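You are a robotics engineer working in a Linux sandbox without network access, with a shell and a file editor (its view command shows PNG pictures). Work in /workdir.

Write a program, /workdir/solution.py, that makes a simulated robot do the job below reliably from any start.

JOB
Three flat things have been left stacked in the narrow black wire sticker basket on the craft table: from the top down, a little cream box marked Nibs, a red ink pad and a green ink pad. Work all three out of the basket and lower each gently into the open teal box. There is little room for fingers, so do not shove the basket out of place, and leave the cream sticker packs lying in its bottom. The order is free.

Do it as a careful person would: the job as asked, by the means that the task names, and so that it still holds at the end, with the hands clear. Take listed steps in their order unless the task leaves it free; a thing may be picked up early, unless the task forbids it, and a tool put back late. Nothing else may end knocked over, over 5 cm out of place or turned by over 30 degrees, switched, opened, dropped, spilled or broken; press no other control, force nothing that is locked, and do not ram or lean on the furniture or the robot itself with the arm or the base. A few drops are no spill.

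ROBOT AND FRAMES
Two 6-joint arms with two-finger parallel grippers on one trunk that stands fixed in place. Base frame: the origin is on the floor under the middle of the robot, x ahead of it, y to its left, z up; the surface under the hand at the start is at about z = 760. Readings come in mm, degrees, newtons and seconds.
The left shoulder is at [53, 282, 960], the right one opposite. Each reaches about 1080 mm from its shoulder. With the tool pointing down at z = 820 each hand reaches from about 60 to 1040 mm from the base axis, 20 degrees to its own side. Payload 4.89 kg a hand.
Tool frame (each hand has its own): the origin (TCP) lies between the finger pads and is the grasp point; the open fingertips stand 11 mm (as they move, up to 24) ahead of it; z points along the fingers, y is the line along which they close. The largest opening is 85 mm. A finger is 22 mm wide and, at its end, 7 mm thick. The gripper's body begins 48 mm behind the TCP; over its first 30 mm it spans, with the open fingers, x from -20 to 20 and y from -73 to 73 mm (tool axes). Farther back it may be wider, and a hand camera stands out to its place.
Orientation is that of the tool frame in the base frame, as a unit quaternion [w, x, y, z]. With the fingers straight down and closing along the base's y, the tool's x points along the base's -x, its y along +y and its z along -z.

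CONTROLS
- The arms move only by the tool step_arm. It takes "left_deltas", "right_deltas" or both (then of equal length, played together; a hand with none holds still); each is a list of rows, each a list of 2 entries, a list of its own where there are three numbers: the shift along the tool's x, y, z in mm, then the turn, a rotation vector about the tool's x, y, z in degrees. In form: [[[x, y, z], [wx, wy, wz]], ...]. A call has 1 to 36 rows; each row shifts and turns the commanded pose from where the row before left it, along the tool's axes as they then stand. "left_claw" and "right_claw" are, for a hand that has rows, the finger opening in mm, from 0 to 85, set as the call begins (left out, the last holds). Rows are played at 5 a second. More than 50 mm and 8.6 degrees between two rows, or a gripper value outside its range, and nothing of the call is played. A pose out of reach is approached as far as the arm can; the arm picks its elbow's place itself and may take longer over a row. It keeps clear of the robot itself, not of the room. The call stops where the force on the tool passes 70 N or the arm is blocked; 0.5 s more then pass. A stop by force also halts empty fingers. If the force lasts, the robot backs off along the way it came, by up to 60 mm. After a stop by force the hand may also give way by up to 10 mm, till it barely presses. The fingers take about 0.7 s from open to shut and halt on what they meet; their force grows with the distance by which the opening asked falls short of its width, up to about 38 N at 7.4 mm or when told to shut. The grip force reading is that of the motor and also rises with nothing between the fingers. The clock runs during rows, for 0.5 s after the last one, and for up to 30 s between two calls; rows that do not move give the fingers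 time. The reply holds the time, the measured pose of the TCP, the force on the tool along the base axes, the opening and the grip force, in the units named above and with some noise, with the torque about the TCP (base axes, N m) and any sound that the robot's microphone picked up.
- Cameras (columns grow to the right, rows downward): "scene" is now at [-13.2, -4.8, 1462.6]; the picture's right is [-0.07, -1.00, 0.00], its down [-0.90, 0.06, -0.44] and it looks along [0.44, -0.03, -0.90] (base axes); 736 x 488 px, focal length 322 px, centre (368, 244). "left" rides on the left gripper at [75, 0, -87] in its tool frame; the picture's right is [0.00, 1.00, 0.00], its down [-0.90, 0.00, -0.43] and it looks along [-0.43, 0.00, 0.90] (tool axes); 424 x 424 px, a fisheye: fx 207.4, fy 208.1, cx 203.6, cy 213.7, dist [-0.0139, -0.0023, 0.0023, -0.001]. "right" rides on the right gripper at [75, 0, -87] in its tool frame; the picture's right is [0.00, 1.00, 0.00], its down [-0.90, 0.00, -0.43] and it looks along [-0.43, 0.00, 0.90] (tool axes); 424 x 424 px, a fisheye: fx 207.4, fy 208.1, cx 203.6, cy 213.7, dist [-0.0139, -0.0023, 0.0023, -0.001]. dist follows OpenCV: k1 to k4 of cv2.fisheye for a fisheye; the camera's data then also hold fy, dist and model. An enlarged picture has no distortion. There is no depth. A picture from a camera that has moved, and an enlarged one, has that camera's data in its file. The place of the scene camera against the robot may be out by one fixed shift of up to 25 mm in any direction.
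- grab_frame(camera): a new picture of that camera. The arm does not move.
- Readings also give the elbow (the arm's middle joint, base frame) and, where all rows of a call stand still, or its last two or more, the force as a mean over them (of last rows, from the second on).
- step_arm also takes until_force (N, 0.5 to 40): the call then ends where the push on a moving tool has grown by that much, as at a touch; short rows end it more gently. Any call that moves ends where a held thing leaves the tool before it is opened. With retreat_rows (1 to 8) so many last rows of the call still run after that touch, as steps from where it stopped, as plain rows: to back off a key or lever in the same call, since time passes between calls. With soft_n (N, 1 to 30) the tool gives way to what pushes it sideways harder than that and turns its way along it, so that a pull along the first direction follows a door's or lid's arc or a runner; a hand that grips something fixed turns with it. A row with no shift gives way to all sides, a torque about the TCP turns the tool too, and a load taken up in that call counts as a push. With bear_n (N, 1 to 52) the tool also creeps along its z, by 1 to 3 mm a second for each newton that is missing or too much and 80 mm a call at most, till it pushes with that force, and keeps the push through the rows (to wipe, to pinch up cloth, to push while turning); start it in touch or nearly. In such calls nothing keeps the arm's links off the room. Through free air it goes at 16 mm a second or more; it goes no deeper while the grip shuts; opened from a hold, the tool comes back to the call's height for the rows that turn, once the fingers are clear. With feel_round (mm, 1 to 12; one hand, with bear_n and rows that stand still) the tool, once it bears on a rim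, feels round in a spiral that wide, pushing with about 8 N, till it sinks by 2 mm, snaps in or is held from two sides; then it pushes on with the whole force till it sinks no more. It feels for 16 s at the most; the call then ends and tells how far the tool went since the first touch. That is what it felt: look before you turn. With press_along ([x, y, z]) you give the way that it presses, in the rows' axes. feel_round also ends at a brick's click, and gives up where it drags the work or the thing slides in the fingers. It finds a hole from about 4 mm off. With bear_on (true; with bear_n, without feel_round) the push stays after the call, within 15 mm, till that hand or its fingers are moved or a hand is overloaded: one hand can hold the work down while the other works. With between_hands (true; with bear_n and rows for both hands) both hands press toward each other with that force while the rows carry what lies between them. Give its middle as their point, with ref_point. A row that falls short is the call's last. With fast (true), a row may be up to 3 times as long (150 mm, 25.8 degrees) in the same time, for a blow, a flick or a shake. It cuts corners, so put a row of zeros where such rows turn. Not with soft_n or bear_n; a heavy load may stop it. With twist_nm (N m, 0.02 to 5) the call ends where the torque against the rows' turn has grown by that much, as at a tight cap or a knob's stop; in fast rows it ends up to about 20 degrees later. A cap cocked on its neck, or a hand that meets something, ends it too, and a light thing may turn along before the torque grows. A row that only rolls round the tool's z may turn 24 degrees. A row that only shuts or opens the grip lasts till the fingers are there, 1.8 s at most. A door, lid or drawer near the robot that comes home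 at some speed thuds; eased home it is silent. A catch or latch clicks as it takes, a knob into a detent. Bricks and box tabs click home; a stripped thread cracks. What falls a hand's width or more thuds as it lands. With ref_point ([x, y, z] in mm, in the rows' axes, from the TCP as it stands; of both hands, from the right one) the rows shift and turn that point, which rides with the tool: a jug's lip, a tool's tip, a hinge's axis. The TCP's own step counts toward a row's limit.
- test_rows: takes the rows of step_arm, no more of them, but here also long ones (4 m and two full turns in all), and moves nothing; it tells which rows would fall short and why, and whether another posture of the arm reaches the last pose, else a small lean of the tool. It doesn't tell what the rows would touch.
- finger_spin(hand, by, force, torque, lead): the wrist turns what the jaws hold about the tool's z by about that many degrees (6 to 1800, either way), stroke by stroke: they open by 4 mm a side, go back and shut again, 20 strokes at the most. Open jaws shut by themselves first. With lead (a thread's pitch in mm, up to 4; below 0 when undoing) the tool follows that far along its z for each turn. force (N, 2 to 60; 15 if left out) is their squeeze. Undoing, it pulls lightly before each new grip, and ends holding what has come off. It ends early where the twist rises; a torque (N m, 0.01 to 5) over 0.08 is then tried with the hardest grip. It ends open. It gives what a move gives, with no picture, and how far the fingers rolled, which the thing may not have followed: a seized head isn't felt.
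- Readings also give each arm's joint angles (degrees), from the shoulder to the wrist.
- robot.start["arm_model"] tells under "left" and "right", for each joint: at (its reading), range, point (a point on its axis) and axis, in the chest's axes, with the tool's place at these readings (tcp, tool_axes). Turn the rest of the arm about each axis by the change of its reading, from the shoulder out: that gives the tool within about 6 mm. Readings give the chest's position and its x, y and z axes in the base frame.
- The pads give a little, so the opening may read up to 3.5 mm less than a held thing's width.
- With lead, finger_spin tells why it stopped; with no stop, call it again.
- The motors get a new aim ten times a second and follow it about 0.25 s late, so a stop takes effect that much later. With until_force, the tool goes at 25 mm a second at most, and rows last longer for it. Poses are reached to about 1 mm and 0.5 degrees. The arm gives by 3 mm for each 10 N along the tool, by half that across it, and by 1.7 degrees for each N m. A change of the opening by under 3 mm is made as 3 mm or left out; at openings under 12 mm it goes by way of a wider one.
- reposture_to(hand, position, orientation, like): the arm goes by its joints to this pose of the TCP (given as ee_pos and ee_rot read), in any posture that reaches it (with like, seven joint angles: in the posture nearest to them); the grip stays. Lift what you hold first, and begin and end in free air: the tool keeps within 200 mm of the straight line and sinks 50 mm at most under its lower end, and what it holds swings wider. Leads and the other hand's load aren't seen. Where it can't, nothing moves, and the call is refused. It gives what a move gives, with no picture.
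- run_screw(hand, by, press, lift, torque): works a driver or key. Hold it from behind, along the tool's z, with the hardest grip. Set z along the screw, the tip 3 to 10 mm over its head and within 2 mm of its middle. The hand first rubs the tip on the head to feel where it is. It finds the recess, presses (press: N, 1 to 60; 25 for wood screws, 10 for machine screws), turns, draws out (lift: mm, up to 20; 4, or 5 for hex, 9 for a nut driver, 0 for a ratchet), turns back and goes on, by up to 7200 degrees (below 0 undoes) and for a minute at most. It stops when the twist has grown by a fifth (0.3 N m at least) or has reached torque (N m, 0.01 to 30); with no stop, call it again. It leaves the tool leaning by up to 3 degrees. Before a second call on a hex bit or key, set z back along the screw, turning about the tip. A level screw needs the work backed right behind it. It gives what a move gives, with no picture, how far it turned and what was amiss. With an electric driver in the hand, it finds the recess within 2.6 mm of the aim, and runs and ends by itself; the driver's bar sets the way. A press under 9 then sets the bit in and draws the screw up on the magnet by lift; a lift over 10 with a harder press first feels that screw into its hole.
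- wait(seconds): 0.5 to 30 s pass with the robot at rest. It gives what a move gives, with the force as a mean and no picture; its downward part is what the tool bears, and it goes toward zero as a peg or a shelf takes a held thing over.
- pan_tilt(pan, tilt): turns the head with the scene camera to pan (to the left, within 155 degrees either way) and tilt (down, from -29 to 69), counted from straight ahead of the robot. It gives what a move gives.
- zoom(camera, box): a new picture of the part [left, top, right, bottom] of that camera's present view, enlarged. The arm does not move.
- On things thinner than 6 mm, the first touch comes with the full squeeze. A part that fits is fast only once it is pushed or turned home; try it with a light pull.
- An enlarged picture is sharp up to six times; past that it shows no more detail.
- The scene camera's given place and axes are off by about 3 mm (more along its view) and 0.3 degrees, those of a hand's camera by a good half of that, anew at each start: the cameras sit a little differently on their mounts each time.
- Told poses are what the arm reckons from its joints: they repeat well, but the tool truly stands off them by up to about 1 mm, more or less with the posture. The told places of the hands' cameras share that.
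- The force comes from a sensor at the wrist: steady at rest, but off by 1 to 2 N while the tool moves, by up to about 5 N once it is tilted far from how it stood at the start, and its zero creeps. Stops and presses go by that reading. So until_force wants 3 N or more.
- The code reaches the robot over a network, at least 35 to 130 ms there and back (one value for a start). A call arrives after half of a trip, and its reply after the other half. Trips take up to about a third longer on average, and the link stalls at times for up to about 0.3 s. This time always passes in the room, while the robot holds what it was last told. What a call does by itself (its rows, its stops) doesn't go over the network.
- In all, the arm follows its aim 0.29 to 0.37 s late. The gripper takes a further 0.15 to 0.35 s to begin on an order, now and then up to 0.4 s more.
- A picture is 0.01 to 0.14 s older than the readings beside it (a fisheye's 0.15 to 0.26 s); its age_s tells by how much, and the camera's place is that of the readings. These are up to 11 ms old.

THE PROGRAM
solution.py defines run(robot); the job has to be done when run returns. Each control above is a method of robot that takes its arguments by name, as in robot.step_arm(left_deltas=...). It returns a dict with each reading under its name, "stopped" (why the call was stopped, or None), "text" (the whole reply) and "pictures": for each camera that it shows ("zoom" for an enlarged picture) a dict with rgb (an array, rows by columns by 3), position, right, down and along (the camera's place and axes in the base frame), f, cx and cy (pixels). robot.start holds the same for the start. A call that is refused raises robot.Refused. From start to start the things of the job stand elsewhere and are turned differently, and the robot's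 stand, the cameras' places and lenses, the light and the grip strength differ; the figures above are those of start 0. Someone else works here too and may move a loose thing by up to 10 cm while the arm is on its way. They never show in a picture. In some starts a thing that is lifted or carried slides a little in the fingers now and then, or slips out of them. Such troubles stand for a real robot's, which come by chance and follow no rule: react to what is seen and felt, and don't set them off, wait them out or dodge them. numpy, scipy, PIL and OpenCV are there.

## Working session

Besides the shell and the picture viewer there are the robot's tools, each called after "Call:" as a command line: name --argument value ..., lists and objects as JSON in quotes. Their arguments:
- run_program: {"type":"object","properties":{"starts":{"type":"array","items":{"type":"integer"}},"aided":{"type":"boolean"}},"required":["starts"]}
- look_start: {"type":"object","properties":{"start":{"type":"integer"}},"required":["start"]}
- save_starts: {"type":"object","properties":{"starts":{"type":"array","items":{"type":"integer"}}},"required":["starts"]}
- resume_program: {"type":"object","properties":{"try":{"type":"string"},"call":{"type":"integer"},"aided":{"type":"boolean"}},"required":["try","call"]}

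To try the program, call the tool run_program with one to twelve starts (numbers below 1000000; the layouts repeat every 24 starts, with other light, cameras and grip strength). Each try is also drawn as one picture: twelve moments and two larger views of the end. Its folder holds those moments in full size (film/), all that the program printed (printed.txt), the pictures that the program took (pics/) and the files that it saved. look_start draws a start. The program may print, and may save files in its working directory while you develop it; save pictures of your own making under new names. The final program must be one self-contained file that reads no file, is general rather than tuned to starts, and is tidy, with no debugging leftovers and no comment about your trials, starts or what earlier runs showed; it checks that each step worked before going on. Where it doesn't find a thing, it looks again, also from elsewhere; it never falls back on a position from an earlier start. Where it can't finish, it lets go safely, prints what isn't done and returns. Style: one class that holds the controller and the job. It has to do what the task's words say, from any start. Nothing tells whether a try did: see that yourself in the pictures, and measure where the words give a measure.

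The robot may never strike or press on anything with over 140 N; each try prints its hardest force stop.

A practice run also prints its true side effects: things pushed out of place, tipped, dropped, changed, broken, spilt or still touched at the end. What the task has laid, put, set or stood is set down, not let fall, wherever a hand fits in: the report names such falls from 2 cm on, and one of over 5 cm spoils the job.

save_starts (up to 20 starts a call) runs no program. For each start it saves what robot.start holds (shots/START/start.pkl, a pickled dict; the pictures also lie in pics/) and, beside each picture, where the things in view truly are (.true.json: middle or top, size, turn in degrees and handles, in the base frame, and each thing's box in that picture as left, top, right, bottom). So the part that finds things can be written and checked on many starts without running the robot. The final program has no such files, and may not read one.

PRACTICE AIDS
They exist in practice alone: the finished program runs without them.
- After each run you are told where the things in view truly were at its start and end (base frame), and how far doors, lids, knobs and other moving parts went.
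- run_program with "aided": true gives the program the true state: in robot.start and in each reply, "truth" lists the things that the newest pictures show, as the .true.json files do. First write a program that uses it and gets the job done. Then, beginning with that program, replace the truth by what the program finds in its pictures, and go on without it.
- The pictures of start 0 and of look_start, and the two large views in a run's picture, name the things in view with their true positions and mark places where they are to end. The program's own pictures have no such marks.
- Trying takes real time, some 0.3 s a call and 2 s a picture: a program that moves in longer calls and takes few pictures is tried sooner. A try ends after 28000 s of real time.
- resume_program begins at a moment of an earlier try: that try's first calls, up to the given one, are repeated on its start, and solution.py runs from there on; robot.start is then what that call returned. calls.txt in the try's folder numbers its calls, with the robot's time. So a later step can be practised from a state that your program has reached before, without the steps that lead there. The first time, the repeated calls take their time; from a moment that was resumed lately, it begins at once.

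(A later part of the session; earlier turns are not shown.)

Call:
run_program --starts '[240,241,242,243,244,245,246,247,248,249,250,251]'

```text
start 240: the program ran to its end; ended at 144 s after 94 calls; force stops 0; side effects: none; picture: runs/060_start240/film.png
truly, at the start (base frame, mm): tin of nibs middle [370.0, 180.0, 830.0], turned 90.0 degrees; open gift box middle [449.0, -156.0, 800.0], turned 177.0 degrees; red ink pad middle [370.0, 180.0, 814.0], turned -180.0 degrees; green ink pad middle [370.0, 180.0, 799.0], turned -180.0 degrees; corner rounder lever middle [404.0, -354.0, 1082.0], turned to -0.0 degrees (shut 0.0, open 82.0); thick notebook middle [655.0, 15.0, 877.0], turned 100.0 degrees; sage notebook middle [600.0, 164.0, 864.0], turned 128.0 degrees; corner rounder ram middle [422.0, -400.0, 987.0], slid to -0.0 (shut 0.0, open 70.0); sage notebook middle [610.0, 171.0, 864.0], turned 128.0 degrees; sage notebook middle [620.0, 179.0, 864.0], turned 128.0 degrees; box of push pins middle [510.0, 210.0, 787.0], turned 95.0 degrees; corner rounder die middle [422.0, -400.0, 872.0], slid to -0.0 (shut 0.0, open 34.0); wire basket middle [375.0, 175.0, 795.0], turned 90.0 degrees; sticker pack middle [375.0, 175.0, 785.0], turned 90.0 degrees; wire easel middle [611.0, 172.0, 825.0], turned 128.0 degrees; sticker pack middle [375.0, 175.0, 771.0], turned 88.0 degrees
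truly, at the end (base frame, mm): tin of nibs middle [449.0, -155.0, 772.0], turned 13.0 degrees; open gift box middle [449.0, -156.0, 800.0], turned 177.0 degrees; red ink pad middle [451.0, -156.0, 787.0], turned 103.0 degrees; green ink pad middle [450.0, -155.0, 802.0], turned 103.0 degrees; thick notebook middle [655.0, 15.0, 877.0], turned 100.0 degrees; corner rounder lever middle [404.0, -354.0, 1082.0], turned to -0.0 degrees (shut 0.0, open 82.0); corner rounder ram middle [422.0, -400.0, 987.0], slid to -0.0 (shut 0.0, open 70.0); sage notebook middle [600.0, 164.0, 864.0], turned 128.0 degrees; corner rounder die middle [422.0, -400.0, 872.0], slid to -0.0 (shut 0.0, open 34.0); eyelet setter lever middle [394.0, -584.0, 1068.0], turned to -0.0 degrees (shut 0.0, open 82.0); sage notebook middle [610.0, 171.0, 864.0], turned 128.0 degrees; sage notebook middle [620.0, 179.0, 864.0], turned 128.0 degrees; wire basket middle [375.0, 175.0, 795.0], turned 90.0 degrees; sticker pack middle [375.0, 176.0, 785.0], turned 90.0 degrees; corner rounder middle [419.0, -400.0, 869.0], turned 90.0 degrees; sticker pack middle [375.0, 176.0, 771.0], turned 88.0 degrees
truly, parts that move: corner rounder lever turns from 0 (shut) to 82 (open) degrees: -0 at the start, -0 to -0 on the way, -0 at the end; corner rounder ram slides from 0 (shut) to 70 (open) mm: -0 at the start, -0 to -0 on the way, -0 at the end; corner rounder die slides from 0 (shut) to 34 (open) mm: -0 at the start, -0 to -0 on the way, -0 at the end; eyelet setter lever turns from 0 (shut) to 82 (open) degrees: -0 at the start, -0 to -0 on the way, -0 at the end; eyelet setter ram slides from 0 (shut) to 70 (open) mm: -0 at the start, -0 to -0 on the way, -0 at the end; eyelet setter die slides from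 0 (shut) to 34 (open) mm: -0 at the start, -0 to -0 on the way, -0 at the end
All three things lie in the teal box.

start 241: the program ran to its end; ended at 135 s after 96 calls; force stops 0; side effects: none; picture: runs/060_start241/film.png
truly, at the start (base frame, mm): tin of nibs middle [370.0, 130.0, 830.0], turned 90.0 degrees; open gift box middle [422.0, -86.0, 800.0], turned -94.0 degrees; red ink pad middle [370.0, 130.0, 814.0], turned -180.0 degrees; green ink pad middle [370.0, 130.0, 799.0], turned -180.0 degrees; corner rounder lever middle [404.0, -404.0, 1082.0], turned to -0.0 degrees (shut 0.0, open 82.0); thick notebook middle [655.0, -35.0, 877.0], turned 100.0 degrees; corner rounder ram middle [422.0, -450.0, 987.0], slid to -0.0 (shut 0.0, open 70.0); sage notebook middle [620.0, 129.0, 864.0], turned 128.0 degrees; sage notebook middle [610.0, 121.0, 864.0], turned 128.0 degrees; sage notebook middle [600.0, 114.0, 864.0], turned 128.0 degrees; corner rounder die middle [422.0, -450.0, 872.0], slid to -0.0 (shut 0.0, open 34.0); wire easel middle [611.0, 122.0, 825.0], turned 128.0 degrees; corner rounder middle [419.0, -450.0, 869.0], turned 90.0 degrees; box of push pins middle [510.0, 160.0, 787.0], turned 95.0 degrees; memo pad middle [750.0, -390.0, 764.0], turned 86.0 degrees; floral planner middle [806.0, 317.0, 650.0], turned 174.0 degrees
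truly, at the end (base frame, mm): tin of nibs middle [425.0, -87.0, 772.0], turned 13.0 degrees; open gift box middle [423.0, -86.0, 800.0], turned -94.0 degrees; red ink pad middle [420.0, -88.0, 787.0], turned 102.0 degrees; green ink pad middle [421.0, -87.0, 802.0], turned 103.0 degrees; thick notebook middle [655.0, -35.0, 877.0], turned 100.0 degrees; sage notebook middle [600.0, 114.0, 864.0], turned 128.0 degrees; wire basket middle [375.0, 126.0, 795.0], turned 90.0 degrees; sticker pack middle [375.0, 127.0, 785.0], turned 90.0 degrees; sage notebook middle [610.0, 121.0, 864.0], turned 128.0 degrees; sticker pack middle [375.0, 127.0, 771.0], turned 87.0 degrees; sage notebook middle [620.0, 129.0, 864.0], turned 128.0 degrees; corner rounder lever middle [404.0, -404.0, 1082.0], turned to -0.0 degrees (shut 0.0, open 82.0); box of push pins middle [510.0, 160.0, 787.0], turned 95.0 degrees; wire easel middle [611.0, 122.0, 825.0], turned 128.0 degrees; corner rounder ram middle [422.0, -450.0, 987.0], slid to -0.0 (shut 0.0, open 70.0); eyelet setter lever middle [394.0, -634.0, 1068.0], turned to -0.0 degrees (shut 0.0, open 82.0)
truly, parts that move: corner rounder lever turns from 0 (shut) to 82 (open) degrees: -0 at the start, -0 to -0 on the way, -0 at the end; corner rounder ram slides from 0 (shut) to 70 (open) mm: -0 at the start, -0 to -0 on the way, -0 at the end; corner rounder die slides from 0 (shut) to 34 (open) mm: -0 at the start, -0 to -0 on the way, -0 at the end; eyelet setter lever turns from 0 (shut) to 82 (open) degrees: -0 at the start, -0 to -0 on the way, -0 at the end; eyelet setter ram slides from 0 (shut) to 70 (open) mm: -0 at the start, -0 to -0 on the way, -0 at the end
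All three things lie in the teal box.

start 242: the program ran to its end; ended at 131 s after 94 calls; force stops 0; side effects: none; picture: runs/060_start242/film.png
truly, at the start (base frame, mm): tin of nibs middle [370.0, 180.0, 830.0], turned 90.0 degrees; open gift box middle [459.0, -132.0, 800.0], turned 170.0 degrees; red ink pad middle [370.0, 180.0, 814.0], turned -180.0 degrees; green ink pad middle [370.0, 180.0, 799.0], turned -180.0 degrees; corner rounder lever middle [404.0, -354.0, 1082.0], turned to -0.0 degrees (shut 0.0, open 82.0); sage notebook middle [620.0, 179.0, 864.0], turned 128.0 degrees; sage notebook middle [610.0, 171.0, 864.0], turned 128.0 degrees; sage notebook middle [600.0, 164.0, 864.0], turned 128.0 degrees; corner rounder ram middle [422.0, -400.0, 987.0], slid to -0.0 (shut 0.0, open 70.0); box of push pins middle [510.0, 210.0, 787.0], turned 95.0 degrees; thick notebook middle [655.0, 15.0, 877.0], turned 100.0 degrees; wire easel middle [611.0, 172.0, 825.0], turned 128.0 degrees; corner rounder die middle [422.0, -400.0, 872.0], slid to -0.0 (shut 0.0, open 34.0); wire basket middle [375.0, 175.0, 795.0], turned 90.0 degrees; sticker pack middle [375.0, 175.0, 785.0], turned 90.0 degrees; sticker pack middle [375.0, 175.0, 771.0], turned 88.0 degrees
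truly, at the end (base frame, mm): tin of nibs middle [457.0, -131.0, 772.0], turned 15.0 degrees; open gift box middle [459.0, -132.0, 800.0], turned 170.0 degrees; red ink pad middle [459.0, -131.0, 787.0], turned 105.0 degrees; green ink pad middle [458.0, -130.0, 802.0], turned 106.0 degrees; thick notebook middle [655.0, 15.0, 877.0], turned 100.0 degrees; corner rounder lever middle [404.0, -354.0, 1082.0], turned to -0.0 degrees (shut 0.0, open 82.0); sage notebook middle [600.0, 164.0, 864.0], turned 128.0 degrees; sage notebook middle [610.0, 171.0, 864.0], turned 128.0 degrees; corner rounder ram middle [422.0, -400.0, 987.0], slid to -0.0 (shut 0.0, open 70.0); sage notebook middle [620.0, 179.0, 864.0], turned 128.0 degrees; eyelet setter lever middle [394.0, -584.0, 1068.0], turned to -0.0 degrees (shut 0.0, open 82.0); wire basket middle [375.0, 176.0, 795.0], turned 90.0 degrees; sticker pack middle [375.0, 178.0, 785.0], turned 90.0 degrees; sticker pack middle [375.0, 178.0, 771.0], turned 87.0 degrees; corner rounder die middle [422.0, -400.0, 872.0], slid to -0.0 (shut 0.0, open 34.0); box of push pins middle [510.0, 210.0, 787.0], turned 95.0 degrees
truly, parts that move: corner rounder lever turns from 0 (shut) to 82 (open) degrees: -0 at the start, -0 to -0 on the way, -0 at the end; corner rounder ram slides from 0 (shut) to 70 (open) mm: -0 at the start, -0 to -0 on the way, -0 at the end; corner rounder die slides from 0 (shut) to 34 (open) mm: -0 at the start, -0 to -0 on the way, -0 at the end; eyelet setter lever turns from 0 (shut) to 82 (open) degrees: -0 at the start, -0 to -0 on the way, -0 at the end; eyelet setter ram slides from 0 (shut) to 70 (open) mm: -0 at the start, -0 to -0 on the way, -0 at the end
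All three things lie in the teal box.

start 243: the program ran to its end; ended at 229 s after 155 calls; force stops 0; side effects: none; picture: runs/060_start243/film.png
truly, at the start (base frame, mm): tin of nibs middle [320.0, 130.0, 830.0], turned 90.0 degrees; open gift box middle [412.0, -163.0, 800.0], turned 90.0 degrees; red ink pad middle [320.0, 130.0, 814.0], turned -180.0 degrees; green ink pad middle [320.0, 130.0, 799.0], turned -180.0 degrees; corner rounder lever middle [354.0, -404.0, 1082.0], turned to -0.0 degrees (shut 0.0, open 82.0); sage notebook middle [570.0, 129.0, 864.0], turned 128.0 degrees; sage notebook middle [560.0, 121.0, 864.0], turned 128.0 degrees; sage notebook middle [550.0, 114.0, 864.0], turned 128.0 degrees; corner rounder ram middle [372.0, -450.0, 987.0], slid to -0.0 (shut 0.0, open 70.0); box of push pins middle [460.0, 160.0, 787.0], turned 95.0 degrees; thick notebook middle [605.0, -35.0, 877.0], turned 100.0 degrees; wire easel middle [561.0, 122.0, 825.0], turned 128.0 degrees; wire basket middle [325.0, 125.0, 795.0], turned 90.0 degrees; sticker pack middle [325.0, 125.0, 785.0], turned 90.0 degrees; corner rounder die middle [372.0, -450.0, 872.0], slid to -0.0 (shut 0.0, open 34.0); sticker pack middle [325.0, 125.0, 771.0], turned 88.0 degrees
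truly, at the end (base frame, mm): tin of nibs middle [413.0, -162.0, 772.0], turned 17.0 degrees; open gift box middle [413.0, -162.0, 800.0], turned 90.0 degrees; red ink pad middle [414.0, -142.0, 787.0], turned 92.0 degrees; green ink pad middle [412.0, -162.0, 802.0], turned 107.0 degrees; thick notebook middle [605.0, -35.0, 877.0], turned 100.0 degrees; sage notebook middle [550.0, 114.0, 864.0], turned 128.0 degrees; sage notebook middle [560.0, 121.0, 864.0], turned 128.0 degrees; sage notebook middle [570.0, 129.0, 864.0], turned 128.0 degrees; corner rounder lever middle [354.0, -404.0, 1082.0], turned to -0.0 degrees (shut 0.0, open 82.0); wire basket middle [325.0, 129.0, 795.0], turned 90.0 degrees; sticker pack middle [325.0, 134.0, 785.0], turned 91.0 degrees; sticker pack middle [325.0, 134.0, 771.0], turned 88.0 degrees; box of push pins middle [460.0, 160.0, 787.0], turned 95.0 degrees; corner rounder ram middle [372.0, -450.0, 987.0], slid to -0.0 (shut 0.0, open 70.0); wire easel middle [561.0, 122.0, 825.0], turned 128.0 degrees; corner rounder die middle [372.0, -450.0, 872.0], slid to -0.0 (shut 0.0, open 34.0)
truly, parts that move: corner rounder lever turns from 0 (shut) to 82 (open) degrees: -0 at the start, -0 to -0 on the way, -0 at the end; corner rounder ram slides from 0 (shut) to 70 (open) mm: -0 at the start, -0 to -0 on the way, -0 at the end; corner rounder die slides from 0 (shut) to 34 (open) mm: -0 at the start, -0 to -0 on the way, -0 at the end; eyelet setter lever turns from 0 (shut) to 82 (open) degrees: -0 at the start, -0 to -0 on the way, -0 at the end
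red ink pad: it slipped from the fingers; looking again
red ink pad: it slipped from the fingers; looking again
green ink pad: it slipped from the fingers; looking again
All three things lie in the teal box.

start 244: the program ran to its end; ended at 136 s after 97 calls; force stops 0; side effects: none; picture: runs/060_start244/film.png
truly, at the start (base frame, mm): tin of nibs middle [370.0, 80.0, 830.0], turned 90.0 degrees; open gift box middle [393.0, -173.0, 800.0], turned -68.0 degrees; red ink pad middle [370.0, 80.0, 814.0], turned -180.0 degrees; green ink pad middle [370.0, 80.0, 799.0], turned -180.0 degrees; thick notebook middle [655.0, -85.0, 877.0], turned 100.0 degrees; sage notebook middle [620.0, 79.0, 864.0], turned 128.0 degrees; sage notebook middle [610.0, 71.0, 864.0], turned 128.0 degrees; sage notebook middle [600.0, 64.0, 864.0], turned 128.0 degrees; corner rounder lever middle [404.0, -454.0, 1082.0], turned to -0.0 degrees (shut 0.0, open 82.0); corner rounder ram middle [422.0, -500.0, 987.0], slid to -0.0 (shut 0.0, open 70.0); wire easel middle [611.0, 72.0, 825.0], turned 128.0 degrees; box of push pins middle [510.0, 110.0, 787.0], turned 95.0 degrees; corner rounder die middle [422.0, -500.0, 872.0], slid to -0.0 (shut 0.0, open 34.0); memo pad middle [750.0, -440.0, 764.0], turned 86.0 degrees; floral planner middle [806.0, 267.0, 650.0], turned 174.0 degrees; floral planner middle [803.0, 248.0, 650.0], turned 174.0 degrees
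truly, at the end (base frame, mm): tin of nibs middle [390.0, -175.0, 772.0], turned 3.0 degrees; open gift box middle [393.0, -173.0, 800.0], turned -68.0 degrees; red ink pad middle [391.0, -177.0, 787.0], turned 94.0 degrees; green ink pad middle [391.0, -176.0, 802.0], turned 94.0 degrees; wire basket middle [375.0, 75.0, 795.0], turned 90.0 degrees; sticker pack middle [375.0, 75.0, 785.0], turned 90.0 degrees; corner rounder lever middle [404.0, -454.0, 1082.0], turned to -0.0 degrees (shut 0.0, open 82.0); thick notebook middle [655.0, -85.0, 877.0], turned 100.0 degrees; sticker pack middle [375.0, 75.0, 771.0], turned 88.0 degrees; sage notebook middle [600.0, 64.0, 864.0], turned 128.0 degrees; sage notebook middle [610.0, 71.0, 864.0], turned 128.0 degrees; sage notebook middle [620.0, 79.0, 864.0], turned 128.0 degrees; box of push pins middle [510.0, 110.0, 787.0], turned 95.0 degrees; corner rounder ram middle [422.0, -500.0, 987.0], slid to -0.0 (shut 0.0, open 70.0); wire easel middle [611.0, 72.0, 825.0], turned 128.0 degrees; eyelet setter lever middle [394.0, -684.0, 1068.0], turned to -0.0 degrees (shut 0.0, open 82.0)
truly, parts that move: corner rounder lever turns from 0 (shut) to 82 (open) degrees: -0 at the start, -0 to -0 on the way, -0 at the end; corner rounder ram slides from 0 (shut) to 70 (open) mm: -0 at the start, -0 to -0 on the way, -0 at the end; corner rounder die slides from 0 (shut) to 34 (open) mm: -0 at the start, -0 to -0 on the way, -0 at the end; eyelet setter lever turns from 0 (shut) to 82 (open) degrees: -0 at the start, -0 to -0 on the way, -0 at the end
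All three things lie in the teal box.

start 245: the program ran to its end; ended at 134 s after 94 calls; force stops 0; side effects: none; picture: runs/060_start245/film.png
truly, at the start (base frame, mm): tin of nibs middle [320.0, 130.0, 830.0], turned 90.0 degrees; open gift box middle [350.0, -90.0, 800.0], turned 30.0 degrees; red ink pad middle [320.0, 130.0, 814.0], turned -180.0 degrees; green ink pad middle [320.0, 130.0, 799.0], turned -180.0 degrees; thick notebook middle [605.0, -35.0, 877.0], turned 100.0 degrees; corner rounder lever middle [354.0, -404.0, 1082.0], turned to -0.0 degrees (shut 0.0, open 82.0); sage notebook middle [570.0, 129.0, 864.0], turned 128.0 degrees; corner rounder ram middle [372.0, -450.0, 987.0], slid to -0.0 (shut 0.0, open 70.0); sage notebook middle [560.0, 121.0, 864.0], turned 128.0 degrees; sage notebook middle [550.0, 114.0, 864.0], turned 128.0 degrees; corner rounder die middle [372.0, -450.0, 872.0], slid to -0.0 (shut 0.0, open 34.0); box of push pins middle [460.0, 160.0, 787.0], turned 95.0 degrees; wire easel middle [561.0, 122.0, 825.0], turned 128.0 degrees; memo pad middle [700.0, -390.0, 764.0], turned 86.0 degrees; corner rounder middle [369.0, -450.0, 869.0], turned 90.0 degrees
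truly, at the end (base frame, mm): tin of nibs middle [347.0, -89.0, 772.0], turned 6.0 degrees; open gift box middle [350.0, -90.0, 800.0], turned 30.0 degrees; red ink pad middle [347.0, -91.0, 787.0], turned 96.0 degrees; green ink pad middle [350.0, -87.0, 802.0], turned 97.0 degrees; wire basket middle [325.0, 126.0, 795.0], turned 90.0 degrees; sticker pack middle [325.0, 127.0, 785.0], turned 90.0 degrees; sticker pack middle [325.0, 127.0, 771.0], turned 88.0 degrees; sage notebook middle [550.0, 114.0, 864.0], turned 128.0 degrees; thick notebook middle [605.0, -35.0, 877.0], turned 100.0 degrees; sage notebook middle [560.0, 121.0, 864.0], turned 128.0 degrees; sage notebook middle [570.0, 129.0, 864.0], turned 128.0 degrees; box of push pins middle [460.0, 160.0, 787.0], turned 95.0 degrees; corner rounder lever middle [354.0, -404.0, 1082.0], turned to -0.0 degrees (shut 0.0, open 82.0); wire easel middle [561.0, 122.0, 825.0], turned 128.0 degrees; corner rounder ram middle [372.0, -450.0, 987.0], slid to -0.0 (shut 0.0, open 70.0); eyelet setter lever middle [344.0, -634.0, 1068.0], turned to -0.0 degrees (shut 0.0, open 82.0)
truly, parts that move: corner rounder lever turns from 0 (shut) to 82 (open) degrees: -0 at the start, -0 to -0 on the way, -0 at the end; corner rounder ram slides from 0 (shut) to 70 (open) mm: -0 at the start, -0 to -0 on the way, -0 at the end; corner rounder die slides from 0 (shut) to 34 (open) mm: -0 at the start, -0 to -0 on the way, -0 at the end; eyelet setter lever turns from 0 (shut) to 82 (open) degrees: -0 at the start, -0 to -0 on the way, -0 at the end
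All three things lie in the teal box.

start 246: the program ran to its end; ended at 140 s after 94 calls; force stops 0; side effects: none; picture: runs/060_start246/film.png
truly, at the start (base frame, mm): tin of nibs middle [320.0, 130.0, 830.0], turned 90.0 degrees; open gift box middle [452.0, -147.0, 800.0], turned 16.0 degrees; red ink pad middle [320.0, 130.0, 814.0], turned -180.0 degrees; green ink pad middle [320.0, 130.0, 799.0], turned -180.0 degrees; sage notebook middle [570.0, 129.0, 864.0], turned 128.0 degrees; sage notebook middle [560.0, 121.0, 864.0], turned 128.0 degrees; sage notebook middle [550.0, 114.0, 864.0], turned 128.0 degrees; thick notebook middle [605.0, -35.0, 877.0], turned 100.0 degrees; corner rounder lever middle [354.0, -404.0, 1082.0], turned to -0.0 degrees (shut 0.0, open 82.0); box of push pins middle [460.0, 160.0, 787.0], turned 95.0 degrees; wire easel middle [561.0, 122.0, 825.0], turned 128.0 degrees; corner rounder ram middle [372.0, -450.0, 987.0], slid to -0.0 (shut 0.0, open 70.0); wire basket middle [325.0, 125.0, 795.0], turned 90.0 degrees; sticker pack middle [325.0, 125.0, 785.0], turned 90.0 degrees; sticker pack middle [325.0, 125.0, 771.0], turned 88.0 degrees; corner rounder die middle [372.0, -450.0, 872.0], slid to -0.0 (shut 0.0, open 34.0)
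truly, at the end (base frame, mm): tin of nibs middle [452.0, -149.0, 772.0], turned 25.0 degrees; open gift box middle [452.0, -147.0, 800.0], turned 16.0 degrees; red ink pad middle [451.0, -149.0, 787.0], turned 115.0 degrees; green ink pad middle [451.0, -149.0, 802.0], turned 115.0 degrees; thick notebook middle [605.0, -35.0, 877.0], turned 100.0 degrees; sage notebook middle [550.0, 114.0, 864.0], turned 128.0 degrees; sage notebook middle [560.0, 121.0, 864.0], turned 128.0 degrees; sage notebook middle [570.0, 129.0, 864.0], turned 128.0 degrees; wire easel middle [561.0, 122.0, 825.0], turned 128.0 degrees; wire basket middle [325.0, 125.0, 795.0], turned 90.0 degrees; box of push pins middle [460.0, 160.0, 787.0], turned 95.0 degrees; sticker pack middle [325.0, 125.0, 785.0], turned 90.0 degrees; corner rounder lever middle [354.0, -404.0, 1082.0], turned to -0.0 degrees (shut 0.0, open 82.0); sticker pack middle [325.0, 125.0, 771.0], turned 88.0 degrees; corner rounder ram middle [372.0, -450.0, 987.0], slid to -0.0 (shut 0.0, open 70.0); corner rounder die middle [372.0, -450.0, 872.0], slid to -0.0 (shut 0.0, open 34.0)
truly, parts that move: corner rounder lever turns from 0 (shut) to 82 (open) degrees: -0 at the start, -0 to -0 on the way, -0 at the end; corner rounder ram slides from 0 (shut) to 70 (open) mm: -0 at the start, -0 to -0 on the way, -0 at the end; corner rounder die slides from 0 (shut) to 34 (open) mm: -0 at the start, -0 to -0 on the way, -0 at the end; eyelet setter lever turns from 0 (shut) to 82 (open) degrees: -0 at the start, -0 to -0 on the way, -0 at the end
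All three things lie in the teal box.

start 247: the program ran to its end; ended at 141 s after 94 calls; force stops 0; side effects: none; picture: runs/060_start247/film.png
truly, at the start (base frame, mm): tin of nibs middle [320.0, 130.0, 830.0], turned 90.0 degrees; open gift box middle [422.0, -175.0, 800.0], turned -145.0 degrees; red ink pad middle [320.0, 130.0, 814.0], turned -180.0 degrees; green ink pad middle [320.0, 130.0, 799.0], turned -180.0 degrees; corner rounder lever middle [354.0, -404.0, 1082.0], turned to -0.0 degrees (shut 0.0, open 82.0); sage notebook middle [570.0, 129.0, 864.0], turned 128.0 degrees; sage notebook middle [560.0, 121.0, 864.0], turned 128.0 degrees; corner rounder ram middle [372.0, -450.0, 987.0], slid to -0.0 (shut 0.0, open 70.0); sage notebook middle [550.0, 114.0, 864.0], turned 128.0 degrees; thick notebook middle [605.0, -35.0, 877.0], turned 100.0 degrees; corner rounder die middle [372.0, -450.0, 872.0], slid to -0.0 (shut 0.0, open 34.0); box of push pins middle [460.0, 160.0, 787.0], turned 95.0 degrees; wire easel middle [561.0, 122.0, 825.0], turned 128.0 degrees; corner rounder middle [369.0, -450.0, 869.0], turned 90.0 degrees; wire basket middle [325.0, 125.0, 795.0], turned 90.0 degrees; sticker pack middle [325.0, 125.0, 785.0], turned 90.0 degrees
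truly, at the end (base frame, mm): tin of nibs middle [421.0, -176.0, 772.0], turned 18.0 degrees; open gift box middle [422.0, -175.0, 800.0], turned -145.0 degrees; red ink pad middle [422.0, -175.0, 787.0], turned 108.0 degrees; green ink pad middle [423.0, -174.0, 802.0], turned 108.0 degrees; thick notebook middle [605.0, -35.0, 877.0], turned 100.0 degrees; sage notebook middle [550.0, 114.0, 864.0], turned 128.0 degrees; corner rounder lever middle [354.0, -404.0, 1082.0], turned to -0.0 degrees (shut 0.0, open 82.0); sage notebook middle [560.0, 121.0, 864.0], turned 128.0 degrees; sage notebook middle [570.0, 129.0, 864.0], turned 128.0 degrees; corner rounder ram middle [372.0, -450.0, 987.0], slid to -0.0 (shut 0.0, open 70.0); wire basket middle [325.0, 126.0, 795.0], turned 90.0 degrees; sticker pack middle [325.0, 128.0, 785.0], turned 90.0 degrees; sticker pack middle [325.0, 128.0, 771.0], turned 88.0 degrees; box of push pins middle [460.0, 160.0, 787.0], turned 95.0 degrees; wire easel middle [561.0, 122.0, 825.0], turned 128.0 degrees; corner rounder die middle [372.0, -450.0, 872.0], slid to -0.0 (shut 0.0, open 34.0)
truly, parts that move: corner rounder lever turns from 0 (shut) to 82 (open) degrees: -0 at the start, -0 to -0 on the way, -0 at the end; corner rounder ram slides from 0 (shut) to 70 (open) mm: -0 at the start, -0 to -0 on the way, -0 at the end; corner rounder die slides from 0 (shut) to 34 (open) mm: -0 at the start, -0 to -0 on the way, -0 at the end; eyelet setter lever turns from 0 (shut) to 82 (open) degrees: -0 at the start, -0 to -0 on the way, -0 at the end
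All three things lie in the teal box.

start 248: the program ran to its end; ended at 138 s after 93 calls; force stops 0; side effects: none; picture: runs/060_start248/film.png
truly, at the start (base frame, mm): tin of nibs middle [320.0, 130.0, 830.0], turned 90.0 degrees; open gift box middle [437.0, -229.0, 800.0], turned -119.0 degrees; red ink pad middle [320.0, 130.0, 814.0], turned -180.0 degrees; green ink pad middle [320.0, 130.0, 799.0], turned -180.0 degrees; corner rounder lever middle [354.0, -404.0, 1082.0], turned to -0.0 degrees (shut 0.0, open 82.0); sage notebook middle [570.0, 129.0, 864.0], turned 128.0 degrees; sage notebook middle [560.0, 121.0, 864.0], turned 128.0 degrees; sage notebook middle [550.0, 114.0, 864.0], turned 128.0 degrees; corner rounder ram middle [372.0, -450.0, 987.0], slid to -0.0 (shut 0.0, open 70.0); thick notebook middle [605.0, -35.0, 877.0], turned 100.0 degrees; box of push pins middle [460.0, 160.0, 787.0], turned 95.0 degrees; wire easel middle [560.0, 122.0, 825.0], turned 128.0 degrees; corner rounder die middle [373.0, -450.0, 872.0], slid to -0.0 (shut 0.0, open 34.0); eyelet setter lever middle [345.0, -634.0, 1068.0], turned to -0.0 degrees (shut 0.0, open 82.0); wire basket middle [325.0, 125.0, 795.0], turned 90.0 degrees; sticker pack middle [325.0, 125.0, 785.0], turned 90.0 degrees
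truly, at the end (base frame, mm): open gift box middle [438.0, -229.0, 800.0], turned -119.0 degrees; red ink pad middle [435.0, -230.0, 787.0], turned 107.0 degrees; green ink pad middle [436.0, -229.0, 802.0], turned 108.0 degrees; thick notebook middle [605.0, -35.0, 877.0], turned 100.0 degrees; corner rounder lever middle [354.0, -404.0, 1082.0], turned to -0.0 degrees (shut 0.0, open 82.0); corner rounder ram middle [372.0, -450.0, 987.0], slid to -0.0 (shut 0.0, open 70.0); corner rounder die middle [373.0, -450.0, 872.0], slid to -0.0 (shut 0.0, open 34.0); sage notebook middle [550.0, 114.0, 864.0], turned 128.0 degrees; sage notebook middle [560.0, 121.0, 864.0], turned 128.0 degrees; corner rounder middle [369.0, -450.0, 869.0], turned 90.0 degrees; sage notebook middle [570.0, 129.0, 864.0], turned 128.0 degrees; wire basket middle [325.0, 126.0, 795.0], turned 90.0 degrees; sticker pack middle [325.0, 127.0, 785.0], turned 90.0 degrees; wire easel middle [560.0, 122.0, 825.0], turned 128.0 degrees; sticker pack middle [325.0, 127.0, 771.0], turned 88.0 degrees; box of push pins middle [460.0, 160.0, 787.0], turned 95.0 degrees
truly, parts that move: corner rounder lever turns from 0 (shut) to 82 (open) degrees: -0 at the start, -0 to -0 on the way, -0 at the end; corner rounder ram slides from 0 (shut) to 70 (open) mm: -0 at the start, -0 to -0 on the way, -0 at the end; corner rounder die slides from 0 (shut) to 34 (open) mm: -0 at the start, -0 to -0 on the way, -0 at the end; eyelet setter lever turns from 0 (shut) to 82 (open) degrees: -0 at the start, -0 to -0 on the way, -0 at the end; eyelet setter die slides from 0 (shut) to 34 (open) mm: -0 at the start, -0 to -0 on the way, -0 at the end; eyelet setter ram slides from 0 (shut) to 70 (open) mm: -0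 at the start, -0 to -0 on the way, -0 at the end
All three things lie in the teal box.

start 249: the program ran to its end; ended at 165 s after 113 calls; force stops 0; side effects: none; picture: runs/060_start249/film.png
truly, at the start (base frame, mm): tin of nibs middle [320.0, 130.0, 830.0], turned 90.0 degrees; open gift box middle [403.0, -189.0, 800.0], turned -138.0 degrees; red ink pad middle [320.0, 130.0, 814.0], turned -180.0 degrees; green ink pad middle [320.0, 130.0, 799.0], turned -180.0 degrees; thick notebook middle [605.0, -35.0, 877.0], turned 100.0 degrees; corner rounder lever middle [354.0, -404.0, 1082.0], turned to -0.0 degrees (shut 0.0, open 82.0); corner rounder ram middle [372.0, -450.0, 987.0], slid to -0.0 (shut 0.0, open 70.0); sage notebook middle [570.0, 129.0, 864.0], turned 128.0 degrees; sage notebook middle [560.0, 121.0, 864.0], turned 128.0 degrees; sage notebook middle [550.0, 114.0, 864.0], turned 128.0 degrees; corner rounder die middle [372.0, -450.0, 872.0], slid to -0.0 (shut 0.0, open 34.0); memo pad middle [700.0, -390.0, 764.0], turned 86.0 degrees; wire easel middle [561.0, 122.0, 825.0], turned 128.0 degrees; corner rounder middle [369.0, -450.0, 869.0], turned 90.0 degrees; box of push pins middle [460.0, 160.0, 787.0], turned 95.0 degrees
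truly, at the end (base frame, mm): tin of nibs middle [401.0, -190.0, 772.0], turned 13.0 degrees; open gift box middle [403.0, -189.0, 800.0], turned -138.0 degrees; red ink pad middle [403.0, -188.0, 787.0], turned 104.0 degrees; green ink pad middle [403.0, -191.0, 802.0], turned 104.0 degrees; thick notebook middle [605.0, -35.0, 877.0], turned 100.0 degrees; corner rounder lever middle [354.0, -404.0, 1082.0], turned to -0.0 degrees (shut 0.0, open 82.0); sage notebook middle [550.0, 114.0, 864.0], turned 128.0 degrees; corner rounder ram middle [372.0, -450.0, 987.0], slid to -0.0 (shut 0.0, open 70.0); sage notebook middle [560.0, 121.0, 864.0], turned 128.0 degrees; sage notebook middle [570.0, 129.0, 864.0], turned 128.0 degrees; wire basket middle [325.0, 126.0, 795.0], turned 90.0 degrees; sticker pack middle [326.0, 128.0, 785.0], turned 91.0 degrees; corner rounder die middle [372.0, -450.0, 872.0], slid to -0.0 (shut 0.0, open 34.0); sticker pack middle [326.0, 129.0, 771.0], turned 88.0 degrees; box of push pins middle [460.0, 160.0, 787.0], turned 95.0 degrees; wire easel middle [561.0, 122.0, 825.0], turned 128.0 degrees
truly, parts that move: corner rounder lever turns from 0 (shut) to 82 (open) degrees: -0 at the start, -0 to -0 on the way, -0 at the end; corner rounder ram slides from 0 (shut) to 70 (open) mm: -0 at the start, -0 to -0 on the way, -0 at the end; corner rounder die slides from 0 (shut) to 34 (open) mm: -0 at the start, -0 to -0 on the way, -0 at the end; eyelet setter lever turns from 0 (shut) to 82 (open) degrees: -0 at the start, -0 to -0 on the way, -0 at the end
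green ink pad: it slipped from the fingers; looking again
All three things lie in the teal box.

start 250: the program ran to its end; ended at 131 s after 97 calls; force stops 0; side effects: none; picture: runs/060_start250/film.png
truly, at the start (base frame, mm): tin of nibs middle [320.0, 130.0, 830.0], turned 90.0 degrees; open gift box middle [402.0, -86.0, 800.0], turned 21.0 degrees; red ink pad middle [320.0, 130.0, 814.0], turned -180.0 degrees; green ink pad middle [320.0, 130.0, 799.0], turned -180.0 degrees; thick notebook middle [605.0, -35.0, 877.0], turned 100.0 degrees; sage notebook middle [550.0, 114.0, 864.0], turned 128.0 degrees; sage notebook middle [560.0, 121.0, 864.0], turned 128.0 degrees; sage notebook middle [570.0, 129.0, 864.0], turned 128.0 degrees; corner rounder lever middle [354.0, -404.0, 1082.0], turned to -0.0 degrees (shut 0.0, open 82.0); corner rounder ram middle [372.0, -450.0, 987.0], slid to -0.0 (shut 0.0, open 70.0); wire easel middle [560.0, 122.0, 825.0], turned 128.0 degrees; box of push pins middle [460.0, 160.0, 787.0], turned 95.0 degrees; floral planner middle [762.0, 376.0, 650.0], turned 174.0 degrees; floral planner middle [759.0, 356.0, 650.0], turned 174.0 degrees; floral planner middle [757.0, 337.0, 650.0], turned 174.0 degrees; floral planner middle [755.0, 317.0, 650.0], turned 174.0 degrees
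truly, at the end (base frame, mm): open gift box middle [402.0, -86.0, 800.0], turned 21.0 degrees; red ink pad middle [401.0, -88.0, 787.0], turned 110.0 degrees; green ink pad middle [402.0, -85.0, 802.0], turned 110.0 degrees; thick notebook middle [605.0, -35.0, 877.0], turned 100.0 degrees; sage notebook middle [550.0, 114.0, 864.0], turned 128.0 degrees; sage notebook middle [560.0, 121.0, 864.0], turned 128.0 degrees; sage notebook middle [570.0, 129.0, 864.0], turned 128.0 degrees; wire basket middle [325.0, 127.0, 795.0], turned 90.0 degrees; sticker pack middle [325.0, 129.0, 785.0], turned 90.0 degrees; sticker pack middle [325.0, 129.0, 771.0], turned 87.0 degrees; box of push pins middle [460.0, 160.0, 787.0], turned 95.0 degrees; wire easel middle [560.0, 122.0, 825.0], turned 128.0 degrees; corner rounder lever middle [354.0, -404.0, 1082.0], turned to -0.0 degrees (shut 0.0, open 82.0); corner rounder ram middle [372.0, -450.0, 987.0], slid to -0.0 (shut 0.0, open 70.0); eyelet setter lever middle [345.0, -634.0, 1068.0], turned to -0.0 degrees (shut 0.0, open 82.0); corner rounder die middle [373.0, -450.0, 872.0], slid to -0.0 (shut 0.0, open 34.0)
truly, parts that move: corner rounder lever turns from 0 (shut) to 82 (open) degrees: -0 at the start, -0 to -0 on the way, -0 at the end; corner rounder ram slides from 0 (shut) to 70 (open) mm: -0 at the start, -0 to -0 on the way, -0 at the end; eyelet setter lever turns from 0 (shut) to 82 (open) degrees: -0 at the start, -0 to -0 on the way, -0 at the end; corner rounder die slides from 0 (shut) to 34 (open) mm: -0 at the start, -0 to -0 on the way, -0 at the end
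All three things lie in the teal box.

start 251: the program ran to its end; ended at 136 s after 94 calls; force stops 0; side effects: none; picture: runs/060_start251/film.png
truly, at the start (base frame, mm): tin of nibs middle [370.0, 130.0, 830.0], turned 90.0 degrees; open gift box middle [410.0, -109.0, 800.0], turned -98.0 degrees; red ink pad middle [370.0, 130.0, 814.0], turned -180.0 degrees; green ink pad middle [370.0, 130.0, 799.0], turned -180.0 degrees; sage notebook middle [600.0, 114.0, 864.0], turned 128.0 degrees; sage notebook middle [610.0, 121.0, 864.0], turned 128.0 degrees; sage notebook middle [620.0, 129.0, 864.0], turned 128.0 degrees; corner rounder lever middle [404.0, -404.0, 1082.0], turned to -0.0 degrees (shut 0.0, open 82.0); box of push pins middle [510.0, 160.0, 787.0], turned 95.0 degrees; thick notebook middle [655.0, -35.0, 877.0], turned 100.0 degrees; corner rounder ram middle [422.0, -450.0, 987.0], slid to -0.0 (shut 0.0, open 70.0); wire easel middle [611.0, 122.0, 825.0], turned 128.0 degrees; wire basket middle [375.0, 125.0, 795.0], turned 90.0 degrees; sticker pack middle [375.0, 125.0, 785.0], turned 90.0 degrees; sticker pack middle [375.0, 125.0, 771.0], turned 88.0 degrees; corner rounder die middle [422.0, -450.0, 872.0], slid to -0.0 (shut 0.0, open 34.0)
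truly, at the end (base frame, mm): tin of nibs middle [408.0, -110.0, 772.0], turned 8.0 degrees; open gift box middle [410.0, -109.0, 800.0], turned -98.0 degrees; red ink pad middle [409.0, -110.0, 787.0], turned 99.0 degrees; green ink pad middle [409.0, -112.0, 802.0], turned 99.0 degrees; thick notebook middle [655.0, -35.0, 877.0], turned 100.0 degrees; wire basket middle [375.0, 125.0, 795.0], turned 90.0 degrees; sticker pack middle [375.0, 125.0, 785.0], turned 90.0 degrees; sage notebook middle [600.0, 114.0, 864.0], turned 128.0 degrees; sticker pack middle [375.0, 126.0, 771.0], turned 88.0 degrees; sage notebook middle [610.0, 121.0, 864.0], turned 128.0 degrees; corner rounder lever middle [404.0, -404.0, 1082.0], turned to -0.0 degrees (shut 0.0, open 82.0); sage notebook middle [620.0, 129.0, 864.0], turned 128.0 degrees; box of push pins middle [510.0, 160.0, 787.0], turned 95.0 degrees; corner rounder ram middle [422.0, -450.0, 987.0], slid to -0.0 (shut 0.0, open 70.0); wire easel middle [611.0, 122.0, 825.0], turned 128.0 degrees; eyelet setter lever middle [394.0, -634.0, 1068.0], turned to -0.0 degrees (shut 0.0, open 82.0)
truly, parts that move: corner rounder lever turns from 0 (shut) to 82 (open) degrees: -0 at the start, -0 to -0 on the way, -0 at the end; corner rounder ram slides from 0 (shut) to 70 (open) mm: -0 at the start, -0 to -0 on the way, -0 at the end; corner rounder die slides from 0 (shut) to 34 (open) mm: -0 at the start, -0 to -0 on the way, -0 at the end; eyelet setter lever turns from 0 (shut) to 82 (open) degrees: -0 at the start, -0 to -0 on the way, -0 at the end; eyelet setter ram slides from 0 (shut) to 70 (open) mm: -0 at the start, -0 to -0 on the way, -0 at the end
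All three things lie in the teal box.
```

```bash
cd /workdir; cmp job.py solution.py && echo same; ls runs | tail -14; ls runs/060_start248 runs/060_start248/film
```

```text
same
059_start233
059_start236
060_start240
060_start241
060_start242
060_start243
060_start244
060_start245
060_start246
060_start247
060_start248
060_start249
060_start250
060_start251
runs/060_start248:
calls.txt
film
film.png
pics
printed.txt
solution.py

runs/060_start248/film:
00_0s.png
01_10s.png
02_25s.png
03_39s.png
04_52s.png
05_63s.png
06_71s.png
07_84s.png
08_96s.png
09_109s.png
10_124s.png
11_138s.png
```

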